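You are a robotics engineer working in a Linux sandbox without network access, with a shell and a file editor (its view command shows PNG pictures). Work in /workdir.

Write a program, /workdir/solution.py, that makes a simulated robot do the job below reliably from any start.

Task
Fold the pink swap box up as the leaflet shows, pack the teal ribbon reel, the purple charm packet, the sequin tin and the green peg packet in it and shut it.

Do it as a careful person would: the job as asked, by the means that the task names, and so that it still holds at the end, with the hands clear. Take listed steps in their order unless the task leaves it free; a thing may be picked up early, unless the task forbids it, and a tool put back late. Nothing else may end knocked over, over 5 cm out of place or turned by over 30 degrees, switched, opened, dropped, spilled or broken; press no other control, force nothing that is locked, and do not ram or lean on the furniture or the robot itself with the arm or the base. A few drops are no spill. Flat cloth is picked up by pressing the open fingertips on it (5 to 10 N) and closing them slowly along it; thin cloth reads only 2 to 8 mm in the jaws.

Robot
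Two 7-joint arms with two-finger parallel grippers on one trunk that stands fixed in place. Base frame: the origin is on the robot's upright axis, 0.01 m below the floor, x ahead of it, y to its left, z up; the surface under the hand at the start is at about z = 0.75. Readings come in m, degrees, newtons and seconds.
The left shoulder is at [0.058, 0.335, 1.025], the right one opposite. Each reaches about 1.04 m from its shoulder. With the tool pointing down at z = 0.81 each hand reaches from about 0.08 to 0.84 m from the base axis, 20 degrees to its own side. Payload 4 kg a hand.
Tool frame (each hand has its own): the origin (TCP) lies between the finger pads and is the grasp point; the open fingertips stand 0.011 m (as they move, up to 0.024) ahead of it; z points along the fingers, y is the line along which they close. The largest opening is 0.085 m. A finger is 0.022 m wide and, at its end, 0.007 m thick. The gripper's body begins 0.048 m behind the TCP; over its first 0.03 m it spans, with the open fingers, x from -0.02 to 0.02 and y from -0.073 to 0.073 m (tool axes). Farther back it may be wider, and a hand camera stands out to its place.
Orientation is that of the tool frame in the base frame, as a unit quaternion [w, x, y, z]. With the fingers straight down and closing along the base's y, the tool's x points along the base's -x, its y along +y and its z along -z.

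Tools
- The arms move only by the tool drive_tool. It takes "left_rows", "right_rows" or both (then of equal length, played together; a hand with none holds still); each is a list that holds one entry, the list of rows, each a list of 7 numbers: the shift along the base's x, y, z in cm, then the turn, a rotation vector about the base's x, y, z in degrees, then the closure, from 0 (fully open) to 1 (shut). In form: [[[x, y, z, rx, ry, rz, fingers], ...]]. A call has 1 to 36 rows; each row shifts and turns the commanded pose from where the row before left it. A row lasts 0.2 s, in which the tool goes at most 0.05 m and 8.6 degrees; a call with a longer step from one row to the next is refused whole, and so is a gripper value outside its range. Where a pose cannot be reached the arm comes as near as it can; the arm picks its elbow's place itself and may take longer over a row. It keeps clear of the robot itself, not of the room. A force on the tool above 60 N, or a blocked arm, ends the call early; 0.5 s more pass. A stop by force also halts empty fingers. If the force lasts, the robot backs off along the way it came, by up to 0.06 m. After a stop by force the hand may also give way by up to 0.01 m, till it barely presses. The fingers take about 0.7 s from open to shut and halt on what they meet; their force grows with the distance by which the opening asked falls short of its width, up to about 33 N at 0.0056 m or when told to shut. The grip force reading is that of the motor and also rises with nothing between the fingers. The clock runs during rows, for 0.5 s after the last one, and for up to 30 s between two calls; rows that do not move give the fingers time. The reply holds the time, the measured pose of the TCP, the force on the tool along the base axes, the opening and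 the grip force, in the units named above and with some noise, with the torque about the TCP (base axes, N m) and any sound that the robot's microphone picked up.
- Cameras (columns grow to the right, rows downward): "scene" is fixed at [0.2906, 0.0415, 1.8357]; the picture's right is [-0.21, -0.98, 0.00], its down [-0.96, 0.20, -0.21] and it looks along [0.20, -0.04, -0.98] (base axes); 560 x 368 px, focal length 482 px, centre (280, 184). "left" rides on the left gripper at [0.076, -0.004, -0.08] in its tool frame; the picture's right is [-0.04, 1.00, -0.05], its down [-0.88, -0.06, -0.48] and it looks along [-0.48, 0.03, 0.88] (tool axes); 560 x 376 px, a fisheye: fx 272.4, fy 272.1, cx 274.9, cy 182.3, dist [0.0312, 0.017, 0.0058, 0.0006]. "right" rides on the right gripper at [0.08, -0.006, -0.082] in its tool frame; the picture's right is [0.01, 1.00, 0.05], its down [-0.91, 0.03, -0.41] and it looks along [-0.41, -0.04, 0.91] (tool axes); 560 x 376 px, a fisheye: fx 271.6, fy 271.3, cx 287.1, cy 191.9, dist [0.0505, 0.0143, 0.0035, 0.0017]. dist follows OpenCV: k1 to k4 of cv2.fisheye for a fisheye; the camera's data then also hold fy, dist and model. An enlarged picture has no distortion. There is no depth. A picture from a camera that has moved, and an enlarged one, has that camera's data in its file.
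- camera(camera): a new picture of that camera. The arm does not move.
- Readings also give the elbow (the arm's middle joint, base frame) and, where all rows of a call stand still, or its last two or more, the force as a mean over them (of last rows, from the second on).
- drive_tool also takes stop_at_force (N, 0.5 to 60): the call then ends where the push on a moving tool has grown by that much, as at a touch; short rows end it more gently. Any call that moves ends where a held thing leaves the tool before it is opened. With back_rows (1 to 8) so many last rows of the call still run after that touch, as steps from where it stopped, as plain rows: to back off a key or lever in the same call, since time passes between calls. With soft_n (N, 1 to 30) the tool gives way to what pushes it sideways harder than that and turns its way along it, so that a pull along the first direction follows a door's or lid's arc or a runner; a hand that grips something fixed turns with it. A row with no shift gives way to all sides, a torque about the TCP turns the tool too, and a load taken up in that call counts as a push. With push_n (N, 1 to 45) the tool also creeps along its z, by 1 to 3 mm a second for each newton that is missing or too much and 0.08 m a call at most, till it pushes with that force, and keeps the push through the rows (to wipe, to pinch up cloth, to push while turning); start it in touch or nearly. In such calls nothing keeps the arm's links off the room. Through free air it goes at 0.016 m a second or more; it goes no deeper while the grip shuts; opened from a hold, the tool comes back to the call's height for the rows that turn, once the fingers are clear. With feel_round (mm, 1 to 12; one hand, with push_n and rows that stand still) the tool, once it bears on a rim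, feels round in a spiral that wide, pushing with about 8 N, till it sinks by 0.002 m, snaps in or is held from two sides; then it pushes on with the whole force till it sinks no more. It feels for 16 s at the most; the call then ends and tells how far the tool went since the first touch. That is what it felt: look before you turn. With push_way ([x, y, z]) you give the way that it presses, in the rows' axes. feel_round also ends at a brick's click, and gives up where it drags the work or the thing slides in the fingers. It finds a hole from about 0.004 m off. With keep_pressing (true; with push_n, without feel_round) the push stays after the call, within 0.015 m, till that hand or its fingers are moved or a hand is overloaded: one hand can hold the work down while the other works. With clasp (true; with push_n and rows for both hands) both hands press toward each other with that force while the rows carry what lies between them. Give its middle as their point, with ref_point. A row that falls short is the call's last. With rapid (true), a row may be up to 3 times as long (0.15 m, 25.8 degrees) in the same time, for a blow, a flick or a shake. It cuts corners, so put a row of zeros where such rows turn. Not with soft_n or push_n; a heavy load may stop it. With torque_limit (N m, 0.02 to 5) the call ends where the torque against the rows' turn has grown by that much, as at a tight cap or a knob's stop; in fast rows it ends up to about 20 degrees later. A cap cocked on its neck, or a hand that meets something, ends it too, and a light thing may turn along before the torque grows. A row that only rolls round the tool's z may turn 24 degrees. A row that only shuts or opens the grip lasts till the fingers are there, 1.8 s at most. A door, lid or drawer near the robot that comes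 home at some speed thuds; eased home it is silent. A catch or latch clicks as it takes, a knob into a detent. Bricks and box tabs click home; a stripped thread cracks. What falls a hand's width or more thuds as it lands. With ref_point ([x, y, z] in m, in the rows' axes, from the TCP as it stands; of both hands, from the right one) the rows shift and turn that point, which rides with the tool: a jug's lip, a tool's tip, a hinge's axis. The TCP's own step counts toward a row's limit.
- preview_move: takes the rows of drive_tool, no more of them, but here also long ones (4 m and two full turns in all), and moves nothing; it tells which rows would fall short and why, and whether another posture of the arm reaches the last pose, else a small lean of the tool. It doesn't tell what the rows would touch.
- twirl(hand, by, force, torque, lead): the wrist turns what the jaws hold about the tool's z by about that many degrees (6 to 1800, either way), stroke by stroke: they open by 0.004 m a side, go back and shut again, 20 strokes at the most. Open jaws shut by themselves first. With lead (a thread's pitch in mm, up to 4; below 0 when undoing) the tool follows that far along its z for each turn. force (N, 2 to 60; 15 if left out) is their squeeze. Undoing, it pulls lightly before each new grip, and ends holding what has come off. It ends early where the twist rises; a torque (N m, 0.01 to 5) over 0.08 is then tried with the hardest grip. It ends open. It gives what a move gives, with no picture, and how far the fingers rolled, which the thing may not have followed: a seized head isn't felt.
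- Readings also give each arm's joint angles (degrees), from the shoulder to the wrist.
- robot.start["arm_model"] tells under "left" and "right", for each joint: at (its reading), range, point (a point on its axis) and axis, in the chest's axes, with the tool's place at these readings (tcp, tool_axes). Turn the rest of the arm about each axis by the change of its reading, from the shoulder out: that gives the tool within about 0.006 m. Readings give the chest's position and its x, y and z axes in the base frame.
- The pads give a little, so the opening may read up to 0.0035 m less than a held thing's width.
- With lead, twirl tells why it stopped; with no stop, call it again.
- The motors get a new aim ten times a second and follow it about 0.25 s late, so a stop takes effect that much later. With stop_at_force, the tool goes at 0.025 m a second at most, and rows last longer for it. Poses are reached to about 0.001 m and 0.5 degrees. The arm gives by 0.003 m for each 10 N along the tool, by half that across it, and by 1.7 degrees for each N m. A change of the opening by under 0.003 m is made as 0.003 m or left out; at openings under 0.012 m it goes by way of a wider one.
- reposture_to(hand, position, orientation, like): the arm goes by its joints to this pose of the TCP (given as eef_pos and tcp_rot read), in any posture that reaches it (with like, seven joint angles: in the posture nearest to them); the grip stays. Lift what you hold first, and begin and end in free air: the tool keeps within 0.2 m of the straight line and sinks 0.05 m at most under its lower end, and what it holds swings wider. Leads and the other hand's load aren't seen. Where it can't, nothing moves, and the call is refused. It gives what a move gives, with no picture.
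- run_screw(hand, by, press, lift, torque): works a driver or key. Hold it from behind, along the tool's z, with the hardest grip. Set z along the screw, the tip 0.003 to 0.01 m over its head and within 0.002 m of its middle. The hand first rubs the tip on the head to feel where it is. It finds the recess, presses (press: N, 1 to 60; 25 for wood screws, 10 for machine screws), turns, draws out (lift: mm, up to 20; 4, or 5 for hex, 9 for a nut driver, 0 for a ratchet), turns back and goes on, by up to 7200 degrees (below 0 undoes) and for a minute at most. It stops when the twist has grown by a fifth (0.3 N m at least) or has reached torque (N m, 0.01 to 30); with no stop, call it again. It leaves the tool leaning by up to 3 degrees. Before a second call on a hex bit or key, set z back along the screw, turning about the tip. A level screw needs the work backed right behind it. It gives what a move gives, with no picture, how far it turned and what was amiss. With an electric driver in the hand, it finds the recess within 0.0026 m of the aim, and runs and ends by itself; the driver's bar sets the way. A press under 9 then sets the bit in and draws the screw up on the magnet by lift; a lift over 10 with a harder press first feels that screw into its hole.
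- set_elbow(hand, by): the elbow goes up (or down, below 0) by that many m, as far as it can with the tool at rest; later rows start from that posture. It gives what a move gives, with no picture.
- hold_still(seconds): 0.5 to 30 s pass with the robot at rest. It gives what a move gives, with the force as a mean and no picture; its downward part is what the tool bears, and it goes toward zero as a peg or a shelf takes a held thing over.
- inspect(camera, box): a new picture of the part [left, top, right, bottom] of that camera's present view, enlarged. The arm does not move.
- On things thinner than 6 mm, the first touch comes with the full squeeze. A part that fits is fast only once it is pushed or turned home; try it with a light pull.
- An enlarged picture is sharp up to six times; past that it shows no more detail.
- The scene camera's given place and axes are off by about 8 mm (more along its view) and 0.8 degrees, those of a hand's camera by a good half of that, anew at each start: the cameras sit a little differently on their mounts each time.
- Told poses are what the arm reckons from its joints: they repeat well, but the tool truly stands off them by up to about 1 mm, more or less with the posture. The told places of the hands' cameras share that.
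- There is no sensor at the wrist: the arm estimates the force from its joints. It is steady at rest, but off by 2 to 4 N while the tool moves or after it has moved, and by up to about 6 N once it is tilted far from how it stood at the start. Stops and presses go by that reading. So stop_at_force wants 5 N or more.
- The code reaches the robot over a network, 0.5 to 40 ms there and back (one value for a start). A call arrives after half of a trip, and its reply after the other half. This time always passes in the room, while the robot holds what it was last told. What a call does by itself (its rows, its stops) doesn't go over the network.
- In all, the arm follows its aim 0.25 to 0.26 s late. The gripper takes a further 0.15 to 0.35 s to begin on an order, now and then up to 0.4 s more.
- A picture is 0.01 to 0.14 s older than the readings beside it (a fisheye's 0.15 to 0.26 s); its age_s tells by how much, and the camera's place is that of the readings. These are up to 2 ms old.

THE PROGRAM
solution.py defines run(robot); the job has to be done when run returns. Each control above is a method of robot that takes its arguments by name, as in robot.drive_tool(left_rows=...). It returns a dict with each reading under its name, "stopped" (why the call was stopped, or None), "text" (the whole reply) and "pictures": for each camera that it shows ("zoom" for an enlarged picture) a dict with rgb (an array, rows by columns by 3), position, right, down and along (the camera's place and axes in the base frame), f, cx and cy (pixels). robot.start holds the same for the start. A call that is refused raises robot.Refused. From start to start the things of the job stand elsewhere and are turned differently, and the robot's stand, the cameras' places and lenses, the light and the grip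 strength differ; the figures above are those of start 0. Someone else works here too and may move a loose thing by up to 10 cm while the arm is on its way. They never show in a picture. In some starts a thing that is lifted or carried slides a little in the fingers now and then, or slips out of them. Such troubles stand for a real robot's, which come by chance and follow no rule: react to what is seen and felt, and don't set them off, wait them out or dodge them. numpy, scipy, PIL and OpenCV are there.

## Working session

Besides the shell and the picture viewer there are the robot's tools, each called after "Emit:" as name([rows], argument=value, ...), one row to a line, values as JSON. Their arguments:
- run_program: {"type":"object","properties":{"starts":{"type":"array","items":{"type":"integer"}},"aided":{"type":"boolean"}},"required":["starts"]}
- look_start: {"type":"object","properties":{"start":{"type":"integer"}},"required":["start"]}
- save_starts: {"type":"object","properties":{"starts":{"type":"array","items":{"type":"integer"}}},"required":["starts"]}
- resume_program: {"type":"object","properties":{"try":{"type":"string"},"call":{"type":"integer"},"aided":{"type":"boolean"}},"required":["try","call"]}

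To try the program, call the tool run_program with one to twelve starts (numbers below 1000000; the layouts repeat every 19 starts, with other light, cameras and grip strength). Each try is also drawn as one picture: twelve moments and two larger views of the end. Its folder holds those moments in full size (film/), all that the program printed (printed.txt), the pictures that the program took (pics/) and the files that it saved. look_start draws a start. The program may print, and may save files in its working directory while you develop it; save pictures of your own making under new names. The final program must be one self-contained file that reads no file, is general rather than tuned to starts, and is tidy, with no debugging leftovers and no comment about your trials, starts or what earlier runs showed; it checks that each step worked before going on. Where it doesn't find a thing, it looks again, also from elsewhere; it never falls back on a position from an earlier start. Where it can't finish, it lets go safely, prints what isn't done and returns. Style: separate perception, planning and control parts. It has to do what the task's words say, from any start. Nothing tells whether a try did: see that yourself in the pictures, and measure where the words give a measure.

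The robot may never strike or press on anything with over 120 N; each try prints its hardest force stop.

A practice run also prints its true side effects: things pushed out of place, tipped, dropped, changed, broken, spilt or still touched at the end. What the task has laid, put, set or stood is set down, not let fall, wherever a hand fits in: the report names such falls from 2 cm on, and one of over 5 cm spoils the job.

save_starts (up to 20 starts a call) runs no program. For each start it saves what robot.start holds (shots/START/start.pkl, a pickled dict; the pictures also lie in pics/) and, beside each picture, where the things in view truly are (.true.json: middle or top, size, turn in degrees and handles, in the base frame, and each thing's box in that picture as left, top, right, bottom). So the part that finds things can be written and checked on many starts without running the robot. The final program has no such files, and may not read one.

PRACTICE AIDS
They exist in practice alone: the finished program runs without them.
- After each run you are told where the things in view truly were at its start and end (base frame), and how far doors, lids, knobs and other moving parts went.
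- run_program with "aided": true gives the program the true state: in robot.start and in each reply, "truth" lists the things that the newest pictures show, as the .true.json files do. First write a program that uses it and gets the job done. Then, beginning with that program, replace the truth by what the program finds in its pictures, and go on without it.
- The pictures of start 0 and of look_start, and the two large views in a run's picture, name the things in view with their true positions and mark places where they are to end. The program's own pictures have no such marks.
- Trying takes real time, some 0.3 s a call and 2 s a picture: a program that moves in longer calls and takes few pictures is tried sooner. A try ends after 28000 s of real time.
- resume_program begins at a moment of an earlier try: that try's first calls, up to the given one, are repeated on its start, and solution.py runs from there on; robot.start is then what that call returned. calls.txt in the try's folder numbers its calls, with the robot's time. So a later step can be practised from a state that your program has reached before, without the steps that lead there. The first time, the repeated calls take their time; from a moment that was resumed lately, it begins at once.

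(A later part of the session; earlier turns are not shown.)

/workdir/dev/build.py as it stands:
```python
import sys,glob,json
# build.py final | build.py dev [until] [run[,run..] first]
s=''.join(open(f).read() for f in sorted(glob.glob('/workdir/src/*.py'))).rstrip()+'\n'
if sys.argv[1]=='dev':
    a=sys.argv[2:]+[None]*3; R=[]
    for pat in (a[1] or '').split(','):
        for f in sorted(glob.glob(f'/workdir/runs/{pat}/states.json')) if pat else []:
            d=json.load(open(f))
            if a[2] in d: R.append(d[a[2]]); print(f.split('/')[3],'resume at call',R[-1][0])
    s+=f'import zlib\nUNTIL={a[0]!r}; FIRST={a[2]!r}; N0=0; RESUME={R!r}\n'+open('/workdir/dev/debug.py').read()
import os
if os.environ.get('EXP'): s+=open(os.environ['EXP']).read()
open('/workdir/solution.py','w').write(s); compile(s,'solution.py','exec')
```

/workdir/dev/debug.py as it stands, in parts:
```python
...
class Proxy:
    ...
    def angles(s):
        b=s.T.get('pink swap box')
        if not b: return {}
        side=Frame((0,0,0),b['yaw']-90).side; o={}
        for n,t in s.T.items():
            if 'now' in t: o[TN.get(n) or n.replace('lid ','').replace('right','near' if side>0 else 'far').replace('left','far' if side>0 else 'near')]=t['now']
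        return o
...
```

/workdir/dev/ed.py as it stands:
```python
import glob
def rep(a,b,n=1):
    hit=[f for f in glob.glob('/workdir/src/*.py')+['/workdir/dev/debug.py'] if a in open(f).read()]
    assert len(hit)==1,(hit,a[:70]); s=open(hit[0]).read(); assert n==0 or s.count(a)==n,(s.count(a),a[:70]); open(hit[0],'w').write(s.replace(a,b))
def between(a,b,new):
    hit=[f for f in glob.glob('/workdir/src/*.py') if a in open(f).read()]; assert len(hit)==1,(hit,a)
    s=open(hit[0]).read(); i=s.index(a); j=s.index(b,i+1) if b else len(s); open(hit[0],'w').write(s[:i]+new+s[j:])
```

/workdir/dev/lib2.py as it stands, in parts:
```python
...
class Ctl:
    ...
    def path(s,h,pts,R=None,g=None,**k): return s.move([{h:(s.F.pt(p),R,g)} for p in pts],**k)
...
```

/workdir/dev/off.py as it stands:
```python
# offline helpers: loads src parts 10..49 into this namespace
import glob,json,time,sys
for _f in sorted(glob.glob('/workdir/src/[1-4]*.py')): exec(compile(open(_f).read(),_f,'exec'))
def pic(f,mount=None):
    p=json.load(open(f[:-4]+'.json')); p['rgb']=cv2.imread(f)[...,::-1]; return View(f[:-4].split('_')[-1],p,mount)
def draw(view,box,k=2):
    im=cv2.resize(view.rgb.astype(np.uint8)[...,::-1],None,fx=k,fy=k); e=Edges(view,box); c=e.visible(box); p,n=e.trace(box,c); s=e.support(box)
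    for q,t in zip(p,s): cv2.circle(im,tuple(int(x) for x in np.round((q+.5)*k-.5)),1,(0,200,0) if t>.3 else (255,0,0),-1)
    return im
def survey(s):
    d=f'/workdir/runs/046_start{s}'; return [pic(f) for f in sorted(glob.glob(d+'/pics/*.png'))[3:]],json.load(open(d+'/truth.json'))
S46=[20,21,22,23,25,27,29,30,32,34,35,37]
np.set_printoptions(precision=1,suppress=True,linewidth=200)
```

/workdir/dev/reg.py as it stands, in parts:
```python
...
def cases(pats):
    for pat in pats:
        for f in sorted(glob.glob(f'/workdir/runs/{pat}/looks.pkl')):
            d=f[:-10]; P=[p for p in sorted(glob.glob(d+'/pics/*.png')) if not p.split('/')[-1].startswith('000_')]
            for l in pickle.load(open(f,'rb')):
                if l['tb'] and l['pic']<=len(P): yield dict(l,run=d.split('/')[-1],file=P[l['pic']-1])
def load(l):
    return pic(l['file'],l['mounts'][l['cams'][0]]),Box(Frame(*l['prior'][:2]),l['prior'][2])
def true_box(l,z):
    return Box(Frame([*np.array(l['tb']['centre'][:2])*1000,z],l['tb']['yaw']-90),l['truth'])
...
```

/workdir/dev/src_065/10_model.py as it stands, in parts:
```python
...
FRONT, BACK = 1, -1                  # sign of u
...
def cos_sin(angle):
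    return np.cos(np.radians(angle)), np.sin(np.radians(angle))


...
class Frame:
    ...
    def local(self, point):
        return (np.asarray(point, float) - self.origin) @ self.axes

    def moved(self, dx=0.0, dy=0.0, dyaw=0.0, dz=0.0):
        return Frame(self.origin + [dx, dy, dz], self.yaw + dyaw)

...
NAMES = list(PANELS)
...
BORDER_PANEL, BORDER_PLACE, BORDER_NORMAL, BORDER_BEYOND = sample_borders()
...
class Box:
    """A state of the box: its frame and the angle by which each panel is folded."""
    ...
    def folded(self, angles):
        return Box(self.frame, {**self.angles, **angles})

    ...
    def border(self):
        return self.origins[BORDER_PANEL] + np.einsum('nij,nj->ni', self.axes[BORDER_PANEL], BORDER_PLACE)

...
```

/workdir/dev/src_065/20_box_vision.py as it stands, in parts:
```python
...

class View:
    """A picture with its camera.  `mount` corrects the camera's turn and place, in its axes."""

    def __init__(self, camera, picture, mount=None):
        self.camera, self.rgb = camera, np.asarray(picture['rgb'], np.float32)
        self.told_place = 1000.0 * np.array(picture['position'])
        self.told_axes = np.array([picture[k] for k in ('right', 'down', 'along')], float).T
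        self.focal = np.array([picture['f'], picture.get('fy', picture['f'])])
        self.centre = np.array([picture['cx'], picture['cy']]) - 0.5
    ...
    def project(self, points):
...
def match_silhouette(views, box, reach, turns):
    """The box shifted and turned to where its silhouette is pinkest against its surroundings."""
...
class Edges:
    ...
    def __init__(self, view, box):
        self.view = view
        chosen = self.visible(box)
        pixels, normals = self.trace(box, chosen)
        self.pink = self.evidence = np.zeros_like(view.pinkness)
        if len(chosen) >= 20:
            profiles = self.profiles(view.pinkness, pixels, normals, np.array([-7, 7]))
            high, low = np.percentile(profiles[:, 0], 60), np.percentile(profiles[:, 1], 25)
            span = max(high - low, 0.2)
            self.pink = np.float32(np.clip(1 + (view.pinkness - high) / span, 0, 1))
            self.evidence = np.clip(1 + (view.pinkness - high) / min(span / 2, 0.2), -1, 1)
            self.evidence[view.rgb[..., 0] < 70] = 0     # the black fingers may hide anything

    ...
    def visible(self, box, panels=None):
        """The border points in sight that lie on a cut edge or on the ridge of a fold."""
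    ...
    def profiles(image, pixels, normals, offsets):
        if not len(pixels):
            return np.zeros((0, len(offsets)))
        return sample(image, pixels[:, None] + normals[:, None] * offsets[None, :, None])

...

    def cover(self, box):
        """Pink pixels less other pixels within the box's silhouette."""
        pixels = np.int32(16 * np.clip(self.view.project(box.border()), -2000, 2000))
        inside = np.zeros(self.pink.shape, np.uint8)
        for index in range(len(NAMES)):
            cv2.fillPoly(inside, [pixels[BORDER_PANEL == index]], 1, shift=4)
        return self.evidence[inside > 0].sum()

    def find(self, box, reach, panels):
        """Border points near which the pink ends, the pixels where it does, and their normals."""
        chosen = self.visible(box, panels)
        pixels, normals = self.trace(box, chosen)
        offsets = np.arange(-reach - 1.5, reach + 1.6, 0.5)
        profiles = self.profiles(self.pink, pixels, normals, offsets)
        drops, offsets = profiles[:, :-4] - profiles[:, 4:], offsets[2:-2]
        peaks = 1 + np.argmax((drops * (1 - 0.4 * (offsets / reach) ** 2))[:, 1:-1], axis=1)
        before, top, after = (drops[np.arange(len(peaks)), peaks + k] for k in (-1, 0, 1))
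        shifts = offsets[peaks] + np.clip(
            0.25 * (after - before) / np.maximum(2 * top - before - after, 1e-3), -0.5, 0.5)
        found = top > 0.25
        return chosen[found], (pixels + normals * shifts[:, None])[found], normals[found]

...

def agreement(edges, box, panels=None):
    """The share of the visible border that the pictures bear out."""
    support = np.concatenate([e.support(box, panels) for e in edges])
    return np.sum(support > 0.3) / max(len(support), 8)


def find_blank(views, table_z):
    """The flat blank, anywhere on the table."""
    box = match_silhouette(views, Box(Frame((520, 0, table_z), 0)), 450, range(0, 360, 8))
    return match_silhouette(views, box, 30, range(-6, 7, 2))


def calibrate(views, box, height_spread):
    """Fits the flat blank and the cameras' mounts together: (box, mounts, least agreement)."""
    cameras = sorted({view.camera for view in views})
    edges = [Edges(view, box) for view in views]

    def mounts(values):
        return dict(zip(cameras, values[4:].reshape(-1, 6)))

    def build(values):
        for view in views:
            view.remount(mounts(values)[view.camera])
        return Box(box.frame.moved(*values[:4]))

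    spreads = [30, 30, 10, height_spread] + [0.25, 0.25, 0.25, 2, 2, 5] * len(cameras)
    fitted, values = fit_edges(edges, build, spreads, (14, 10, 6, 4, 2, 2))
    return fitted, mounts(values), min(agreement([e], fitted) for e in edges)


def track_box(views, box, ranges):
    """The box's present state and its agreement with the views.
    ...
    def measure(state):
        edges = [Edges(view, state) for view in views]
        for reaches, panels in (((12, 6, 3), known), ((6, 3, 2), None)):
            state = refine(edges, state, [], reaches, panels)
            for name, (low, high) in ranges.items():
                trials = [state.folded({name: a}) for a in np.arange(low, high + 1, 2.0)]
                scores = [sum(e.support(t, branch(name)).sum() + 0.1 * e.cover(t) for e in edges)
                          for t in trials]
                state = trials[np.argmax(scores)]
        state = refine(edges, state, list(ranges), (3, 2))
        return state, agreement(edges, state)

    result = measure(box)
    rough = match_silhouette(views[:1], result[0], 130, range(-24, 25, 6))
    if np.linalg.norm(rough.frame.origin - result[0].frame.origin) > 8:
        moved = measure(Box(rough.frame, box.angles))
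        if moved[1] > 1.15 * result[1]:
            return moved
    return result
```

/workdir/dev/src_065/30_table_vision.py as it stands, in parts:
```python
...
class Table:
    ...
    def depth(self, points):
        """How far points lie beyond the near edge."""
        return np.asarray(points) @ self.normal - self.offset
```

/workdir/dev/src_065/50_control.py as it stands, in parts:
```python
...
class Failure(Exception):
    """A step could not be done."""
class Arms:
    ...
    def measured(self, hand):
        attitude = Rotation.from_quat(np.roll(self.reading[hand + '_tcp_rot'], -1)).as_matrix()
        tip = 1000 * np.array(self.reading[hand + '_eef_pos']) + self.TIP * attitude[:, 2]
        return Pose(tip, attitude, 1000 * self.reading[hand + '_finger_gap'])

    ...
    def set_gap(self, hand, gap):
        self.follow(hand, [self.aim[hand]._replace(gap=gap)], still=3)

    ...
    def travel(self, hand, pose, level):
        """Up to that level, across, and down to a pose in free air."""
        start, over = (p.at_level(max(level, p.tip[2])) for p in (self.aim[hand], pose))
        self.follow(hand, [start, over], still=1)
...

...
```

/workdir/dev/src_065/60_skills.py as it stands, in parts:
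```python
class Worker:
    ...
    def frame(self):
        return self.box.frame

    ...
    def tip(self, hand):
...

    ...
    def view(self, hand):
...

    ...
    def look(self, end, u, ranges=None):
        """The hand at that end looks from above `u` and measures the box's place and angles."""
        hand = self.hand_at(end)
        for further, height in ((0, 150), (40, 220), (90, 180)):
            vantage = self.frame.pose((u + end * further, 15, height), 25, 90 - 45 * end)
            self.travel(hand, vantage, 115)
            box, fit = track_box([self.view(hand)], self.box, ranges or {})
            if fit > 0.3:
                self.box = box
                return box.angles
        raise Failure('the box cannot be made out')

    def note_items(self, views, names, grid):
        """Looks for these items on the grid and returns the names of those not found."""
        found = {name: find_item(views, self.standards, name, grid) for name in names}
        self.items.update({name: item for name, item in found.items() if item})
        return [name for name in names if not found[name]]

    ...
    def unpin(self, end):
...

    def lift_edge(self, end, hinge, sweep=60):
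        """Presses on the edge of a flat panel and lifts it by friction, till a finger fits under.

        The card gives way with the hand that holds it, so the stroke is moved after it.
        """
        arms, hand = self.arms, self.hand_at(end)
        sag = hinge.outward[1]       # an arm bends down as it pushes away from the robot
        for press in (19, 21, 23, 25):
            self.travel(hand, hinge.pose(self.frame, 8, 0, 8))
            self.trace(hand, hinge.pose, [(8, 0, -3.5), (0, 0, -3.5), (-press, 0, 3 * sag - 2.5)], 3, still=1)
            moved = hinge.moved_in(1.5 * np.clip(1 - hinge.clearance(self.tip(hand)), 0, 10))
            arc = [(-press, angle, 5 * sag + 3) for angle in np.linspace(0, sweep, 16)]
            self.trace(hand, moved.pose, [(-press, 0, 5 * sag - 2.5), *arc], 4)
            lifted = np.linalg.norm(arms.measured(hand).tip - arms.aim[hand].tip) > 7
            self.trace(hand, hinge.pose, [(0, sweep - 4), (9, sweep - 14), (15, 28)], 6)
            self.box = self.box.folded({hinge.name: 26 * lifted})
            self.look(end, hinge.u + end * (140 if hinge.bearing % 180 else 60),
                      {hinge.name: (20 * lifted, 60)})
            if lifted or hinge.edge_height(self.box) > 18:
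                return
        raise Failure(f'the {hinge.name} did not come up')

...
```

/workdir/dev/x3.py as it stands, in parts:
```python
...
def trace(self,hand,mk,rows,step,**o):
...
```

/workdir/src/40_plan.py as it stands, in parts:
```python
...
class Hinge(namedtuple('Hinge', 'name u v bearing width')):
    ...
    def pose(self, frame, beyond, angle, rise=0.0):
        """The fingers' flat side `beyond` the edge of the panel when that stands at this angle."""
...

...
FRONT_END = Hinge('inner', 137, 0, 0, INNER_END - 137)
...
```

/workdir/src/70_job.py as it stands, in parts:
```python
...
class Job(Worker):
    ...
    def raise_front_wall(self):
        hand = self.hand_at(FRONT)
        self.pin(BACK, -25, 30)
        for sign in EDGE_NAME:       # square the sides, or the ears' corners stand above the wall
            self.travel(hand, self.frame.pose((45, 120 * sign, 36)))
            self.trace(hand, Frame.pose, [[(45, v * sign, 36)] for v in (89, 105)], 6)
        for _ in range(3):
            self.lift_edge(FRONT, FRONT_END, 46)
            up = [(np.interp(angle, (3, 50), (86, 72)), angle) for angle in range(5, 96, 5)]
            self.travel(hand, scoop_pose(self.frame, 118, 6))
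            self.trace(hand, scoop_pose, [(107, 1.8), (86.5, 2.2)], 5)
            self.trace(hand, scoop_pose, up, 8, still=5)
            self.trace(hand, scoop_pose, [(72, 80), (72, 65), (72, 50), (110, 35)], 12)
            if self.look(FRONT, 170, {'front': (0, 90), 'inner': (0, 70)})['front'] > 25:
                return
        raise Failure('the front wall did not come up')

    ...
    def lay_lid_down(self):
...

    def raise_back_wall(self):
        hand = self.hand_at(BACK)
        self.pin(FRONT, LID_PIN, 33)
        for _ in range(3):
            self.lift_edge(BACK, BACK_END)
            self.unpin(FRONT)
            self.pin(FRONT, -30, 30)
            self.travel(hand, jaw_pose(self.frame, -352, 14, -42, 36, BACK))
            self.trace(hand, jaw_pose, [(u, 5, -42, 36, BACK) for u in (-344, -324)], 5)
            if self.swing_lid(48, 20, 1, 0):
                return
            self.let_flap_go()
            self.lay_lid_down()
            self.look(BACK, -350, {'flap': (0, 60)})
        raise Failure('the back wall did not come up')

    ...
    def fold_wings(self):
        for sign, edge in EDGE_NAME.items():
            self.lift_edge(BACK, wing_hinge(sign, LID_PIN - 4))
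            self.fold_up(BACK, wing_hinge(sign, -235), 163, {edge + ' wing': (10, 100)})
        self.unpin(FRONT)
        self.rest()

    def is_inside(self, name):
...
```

```bash
cd /workdir && cat dev/reg.py | cut -c1-260; python3 - <<'EOF'
import pickle,glob
for f in sorted(glob.glob('/workdir/runs/0[56]5_*/looks.pkl')):
    L=pickle.load(open(f,'rb')); 
    i=[k for k,l in enumerate(L) if 'far wing' in l['ranges']]
    if not i: continue
    print(f.split('/')[3],[l['tb']['tilt'] for l in L[i[0]-4:i[-1]+1]],[(round(l['truth']['back']),round(l['truth']['lid'])) for l in L[i[-1]+1:i[-1]+4]])
EOF
```

```text
# tracker regression on the looks of aided runs: reg.py [glob..]
exec(open('/workdir/dev/off.py').read())
import pickle,multiprocessing as mp
cv2.setNumThreads(1)
def short(n): return n if ' ' not in n else ''.join(w[0] for w in n.split()).upper()
def cases(pats):
    for pat in pats:
        for f in sorted(glob.glob(f'/workdir/runs/{pat}/looks.pkl')):
            d=f[:-10]; P=[p for p in sorted(glob.glob(d+'/pics/*.png')) if not p.split('/')[-1].startswith('000_')]
            for l in pickle.load(open(f,'rb')):
                if l['tb'] and l['pic']<=len(P): yield dict(l,run=d.split('/')[-1],file=P[l['pic']-1])
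def load(l):
    return pic(l['file'],l['mounts'][l['cams'][0]]),Box(Frame(*l['prior'][:2]),l['prior'][2])
def true_box(l,z):
    return Box(Frame([*np.array(l['tb']['centre'][:2])*1000,z],l['tb']['yaw']-90),l['truth'])
def one(l):
    v,b=load(l); t=time.process_time(); r,fit=track_box([v],b,l['ranges'])[:2]; T=true_box(l,b.frame.origin[2])
    d=r.frame.local(T.frame.origin)[:2]
    # error of the outermost edge of each measured branch, mm
    e={n:max(np.linalg.norm(T.folded({m:r.angles[m] for m in l['ranges']}).point(k,PANELS[k].outline)-T.point(k,PANELS[k].outline),axis=1).max() for k in [n]) for n in l['ranges']}
    return l['run'],l['n'],fit,d,wrap(r.frame.yaw-T.frame.yaw),e,' '.join('%s %.0f/%.0f'%(short(n),r.angles[n],l['truth'].get(n,-99)) for n in l['ranges']),time.process_time()-t
if __name__=='__main__':
    R=mp.Pool().map(one,list(cases(sys.argv[1:] or ['052_*'])))
    bad=[r for r in R if np.linalg.norm(r[3])>4.5 or abs(r[4])>2 or max(r[5].values(),default=0)>8]
    for r in bad: print(r[0],r[1],'fit %.2f'%r[2],r[3].round(),'%.1f'%r[4],r[6])
    print(len(R),'looks',len(bad),'bad; pos rms %.2f'%np.sqrt(np.mean([min(r[3]@r[3],50) for r in R])),'edge mean %.2f'%np.mean([min(x,15) for r in R for x in r[5].values()]),'fit min/med %.2f %.2f'%(min(r[2] for r in R),np.median([r[2] for r in R])),'t %.1f'%
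055_start1 [3, 3, 3, 3, 4, 4, 4, 4] [(4, -1), (4, -1), (4, -1)]
055_start10 [3, 3, 3, 3, 3, 3] [(4, -1), (4, -1), (4, -1)]
055_start15 [3, 3, 4, 4, 4, 4] [(4, -1), (4, -1), (4, -1)]
055_start17 [3, 3, 3, 3, 3, 3] [(4, -1), (4, -1), (4, -1)]
055_start2 [3, 3, 3, 3, 3, 3] [(4, -1), (4, -1), (4, -1)]
055_start3 [0, 0, 0, 0, 0, 0] [(0, 0), (0, 0), (0, 0)]
065_start0 [2, 2, 2, 2, 3, 3] [(3, -1), (3, -1), (3, -1)]
065_start12 [3, 3, 3, 3, 3, 3] [(4, -1), (4, -1), (4, -1)]
065_start16 [4, 4, 4, 4, 4, 4] [(4, -1), (4, -1), (4, -1)]
065_start18 [4, 4, 4, 4, 5, 5] [(5, -1), (5, -1), (5, -1)]
065_start3 [2, 2, 2, 2, 2, 3] [(3, -1), (3, -1), (3, -1)]
065_start4 [1, 1, 2, 2, 2, 2] [(3, -1), (3, -1), (3, -1)]
065_start7 [3, 3, 3, 3, 3, 3, 3, 3] [(4, -1), (4, -1), (4, -1)]
065_start8 [4, 4, 4, 4, 5, 5] [(5, -1), (6, -1), (6, -1)]
```

```bash
cd /workdir && cat > /tmp/r.py <<'EOF'
import sys; sys.argv=['x']
src=open('/workdir/dev/reg.py').read().split("if __name__")[0]; exec(src)
def go(a):
    l,ch=a; v,b=load(l); b=b.folded(ch); r,fit=track_box([v],b,l['ranges']); T=true_box(l,b.frame.origin[2])
    return fit,*r.frame.local(T.frame.origin)[:2],max([abs(r.angles[n]-l['truth'][n]) for n in l['ranges']],default=0)
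C=[l for l in cases(['065_*'])]
W=[l for l in C if l['tb']['tilt']>0 and l['prior'][2]['inner']>80]; P=[l for l in C if l['prior'][2]['far wing']>70 and l['prior'][2]['back']<20 and l['tb']['tilt']==0]
with mp.Pool() as p:
  for name,S,chs in (('wing',W,[{},{'floor':3.2,'back':3.8,'lid':-.6}]),('pack',P,[{},{'back':4,'lid':-1}])):
    for ch in chs:
        R=np.array(p.map(go,[(l,ch) for l in S])); print(name,len(S),ch,'fit',np.percentile(R[:,0],[0,10,50]).round(2),'err',np.percentile(np.hypot(R[:,1],R[:,2]),[50,90,100]).round(1),'ang',np.percentile(R[:,3],[50,100]).round(1))
EOF
time python3 /tmp/r.py
```

```text
wing 51 {} fit [0.2 0.3 0.4] err [2.3 4.2 5.1] ang [1.4 8.2]
wing 51 {'floor': 3.2, 'back': 3.8, 'lid': -0.6} fit [0.2 0.3 0.5] err [2.2 4.2 5.3] ang [1.7 6. ]
pack 64 {} fit [0.3 0.4 0.5] err [2.4 6.1 7.4] ang [0.  5.2]
pack 64 {'back': 4, 'lid': -1} fit [0.4 0.5 0.6] err [2.2 5.5 6.8] ang [0.  5.2]
real	0m14.551s
user	0m26.482s
sys	0m0.536s
```

```bash
cd /workdir && cat dev/show.py | cut -c1-200; python3 dev/show.py 065_start7:307 065_start12:271; ls -t /tmp/*.png | head -2
```

```text
# show.py run:n ... -> v/show.png (truth outline yellow, estimate cyan)
import sys; A=sys.argv[1:]; __name__='x'
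exec(open('/workdir/dev/reg.py').read())
ims=[]
for a in A:
    run,n=a.split(':'); l=[c for c in cases([run]) if c['n']==int(n)][0]; v,b=load(l); r=track_box([v],b,l['ranges'])[0]
    im=np.ascontiguousarray(v.rgb.astype(np.uint8)[...,::-1]); e=Edges(v,r); p,_=e.trace(r,e.visible(r))
    for q in p: cv2.circle(im,tuple(int(x) for x in q.round()),1,(255,255,0),-1)
    cv2.putText(im,a,(4,14),0,.5,(0,0,255),1); ims.append(im)
while len(ims)%2: ims.append(ims[0]*0)
cv2.imwrite('/workdir/v/show.png',np.vstack([np.hstack(ims[i:i+2]) for i in range(0,len(ims),2)]))ls: cannot access '/tmp/*.png': No such file or directory
```

View /workdir/v/show.png

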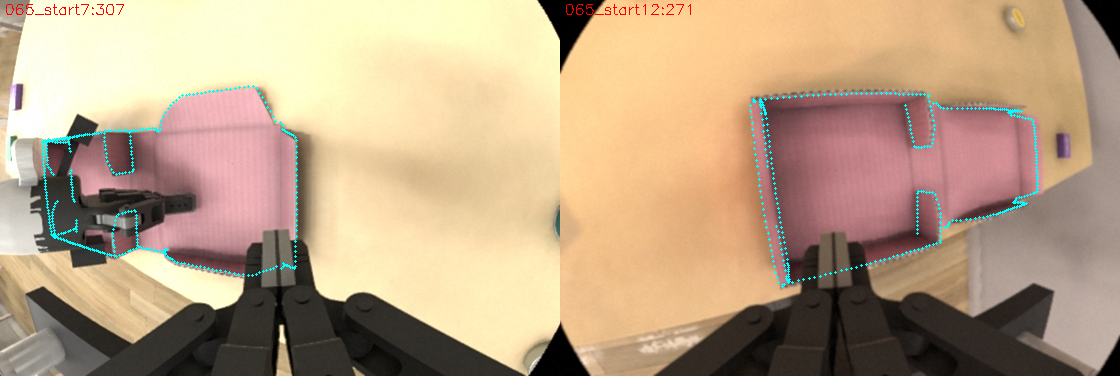

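```bash
cd /workdir && python3 dev/reg.py '065_*' '055_*' | tail -1; cat > /tmp/e.py <<'EOF'
import sys; sys.path.insert(0,'/workdir/dev')
from ed import *
between('    def cover(self, box):','    def find(self','''    def silhouette(self, box):
        pixels = np.int32(16 * np.clip(self.view.project(box.border()), -2000, 2000))
        inside = np.zeros(self.pink.shape, np.uint8)
        for index in range(len(NAMES)):
            cv2.fillPoly(inside, [pixels[BORDER_PANEL == index]], 1, shift=4)
        return inside

    def cover(self, box):
        """Pink pixels less other pixels within the box's silhouette."""
        return self.evidence[self.silhouette(box) > 0].sum()

    def agreement(self, box):
        """The share of the silhouette's border, where no finger hides it, that the picture bears out."""
        pixels, normals = self.trace(box, self.visible(box))
        unclear = self.profiles(self.silhouette(box) | self.dark, pixels, normals, np.array([3]))[:, 0]
        support = self.support(box)[unclear == 0]
        return np.sum(support > 0.25) / max(len(support), 50)

''')
rep('''        self.view = view
        chosen''','''        self.view, self.dark = view, view.rgb[..., 0] < 70
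        chosen''')
rep('''self.evidence[view.rgb[..., 0] < 70] = 0     #''','''self.evidence[self.dark] = 0         #''')
between('def agreement(edges','def find_blank','')
rep('min(agreement([e], fitted) for e in edges)','min(e.agreement(fitted) for e in edges)')
rep('return state, agreement(edges, state)','return state, min(e.agreement(state) for e in edges)')
rep('''        self.lay_lid_down()
        arms.set_gap(hand, 30)''','''        self.lay_lid_down()
        self.box = self.box.folded({'floor': 3, 'back': 4, 'lid': -1})   # the crease tips the box up
        arms.set_gap(hand, 30)''')
rep('''163, {edge + ' wing': (10, 100)})
        self.unpin(FRONT)
''','''163, {edge + ' wing': (10, 100)})
        self.unpin(FRONT)
        self.box = self.box.folded({'floor': 0})
''')
rep('''    def lift_edge(self, end, hinge, sweep=60):''','''    def beside_table(self, hand, hinge):
        """Whether the finger, set down by the panel, would catch on the table's edge."""
        arms = self.arms
        if not -45 < self.table.depth(arms.aim[hand].tip) < 15:
            return False
        self.trace(hand, hinge.pose, [(8, 0, -6)], 3, still=1)
        return arms.measured(hand).tip[2] - arms.aim[hand].tip[2] < 2.2

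    def lift_edge(self, end, hinge, sweep=60):''')
rep('''            self.trace(hand, hinge.pose, [(8, 0, -3.5), (0, 0, -3.5), (-press, 0, 3 * sag - 2.5)], 3, still=1)
''','''            low = -0.7 if self.beside_table(hand, hinge) else -3.5
            self.trace(hand, hinge.pose, [(8, 0, low), (0, 0, low), (-press, 0, low + 1 + 3 * sag)], 3, still=1)
''')
rep('''[(-press, 0, 5 * sag - 2.5), *arc]''','''[(-press, 0, low + 1 + 5 * sag), *arc]''')
rep('self.lift_edge(FRONT, FRONT_END, 46)','self.lift_edge(FRONT, FRONT_END, 52)')
EOF
python3 /tmp/e.py; python3 dev/reg.py '065_*' '055_*' | tail -1
cat > /tmp/r.py <<'EOF'
import sys; sys.argv=['x']
src=open('/workdir/dev/reg.py').read().split("if __name__")[0]; exec(src)
def go(a):
    l,k=a; v,b=load(l); rs=np.random.RandomState(l['n']+k); T=true_box(l,b.frame.origin[2])
    if k: b=Box(b.frame.moved(*(rs.uniform(20,100)*np.array(cos_sin(rs.uniform(0,360)))),rs.uniform(-15,15)),b.angles)
    r,fit=track_box([v],b,l['ranges'])
    return fit,np.hypot(*r.frame.local(T.frame.origin)[:2]),l['n']
C=[l for l in cases(['065_*'])]
with mp.Pool() as p:
    for k in (0,1):
        R=np.array(p.map(go,[(l,k) for l in C])); g=R[:,1]<8
        print(k,len(R),'good fits',' '.join('%.2f'%x for x in np.percentile(R[g,0],[0,1,5,50])),'bad',' '.join('%.2f/%.0f'%tuple(r[:2]) for r in sorted(R[~g].tolist())[::-1][:30]),(~g).sum())
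EOF
time python3 /tmp/r.py
```

```text
536 looks 58 bad; pos rms 2.17 edge mean 2.41 fit min/med 0.23 0.53 t 0.1
536 looks 58 bad; pos rms 2.16 edge mean 2.41 fit min/med 0.47 0.86 t 0.1
0 321 good fits 0.47 0.56 0.60 0.84 bad  0
1 321 good fits 0.16 0.49 0.60 0.84 bad 0.83/10 0.55/21 0.55/36 0.55/26 0.54/39 0.54/28 0.53/24 0.52/41 0.52/16 0.51/43 0.51/46 0.50/13 0.49/12 0.49/39 0.47/21 0.42/34 0.41/12 0.40/23 0.36/21 0.29/97 0.25/44 0.21/13 22
real	1m9.482s
user	2m15.305s
sys	0m0.918s
```

```bash
cd /workdir && cat > /tmp/e.py <<'EOF'
import sys; sys.path.insert(0,'/workdir/dev')
from ed import *
between('    result = measure(box)\n',None,'''    best, best_fit = measure(box)
    expected = box.folded({name: np.clip(box.angles[name], *span) for name, span in ranges.items()})
    for shape in (best, expected)[:1 + (best_fit < GOOD_FIT)]:       # has the box been moved?
        rough = match_silhouette(views[:1], shape, 130, range(-24, 25, 6))
        if np.linalg.norm(rough.frame.origin - best.frame.origin) > 8:
            moved, fit = measure(Box(measure(Box(rough.frame, box.angles))[0].frame, box.angles))
            if fit > 1.15 * best_fit:
                best, best_fit = moved, fit
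    return best, best_fit

''')
rep('''class View:''','''GOOD_FIT, POOR_FIT = 0.58, 0.3       # agreement of a state of the box with a picture


class View:''')
between('''        for further, height in ((0, 150)''','    def note_items','''        sightings = []
        for further, height in ((0, 150), (40, 220), (90, 180)):
            vantage = self.frame.pose((u + end * further, 15, height), 25, 90 - 45 * end)
            self.travel(hand, vantage, 115)
            sightings.append(track_box([self.view(hand)], self.box, ranges or {}))
            box, fit = max(sightings, key=lambda sighting: sighting[1])
            if fit > GOOD_FIT:
                break
        if fit < POOR_FIT:
            raise Failure('the box cannot be made out')
        self.box = box
        return box.angles

''')
EOF
python3 /tmp/e.py; time python3 /tmp/r.py; grep -h CAL runs/065_*/printed.txt | awk '{printf "%s ",$3}'
```

```text
0 321 good fits 0.47 0.53 0.60 0.84 bad  0
1 321 good fits 0.50 0.56 0.61 0.84 bad 0.70/26 0.65/12 0.53/27 0.53/24 0.52/16 0.47/20 0.20/13 7
0.77 0.68 0.76 0.66 0.77 0.70 0.76 0.75 0.70 0.66 0.74 0.70 0.73 0.72 0.67 0.66 0.77 0.73 0.77 0.71 
real	1m58.855s
user	3m45.824s
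sys	0m0.934s
```

```bash
cd /workdir && python3 dev/build.py dev && timeout 550 python3 dev/smoke.py 3 2>&1 | grep -v '^$' | tail -8 | cut -c1-200
```

```text
0 ok
1 ok
2 ['FAIL fold_ears the back ears do not stay in']
```

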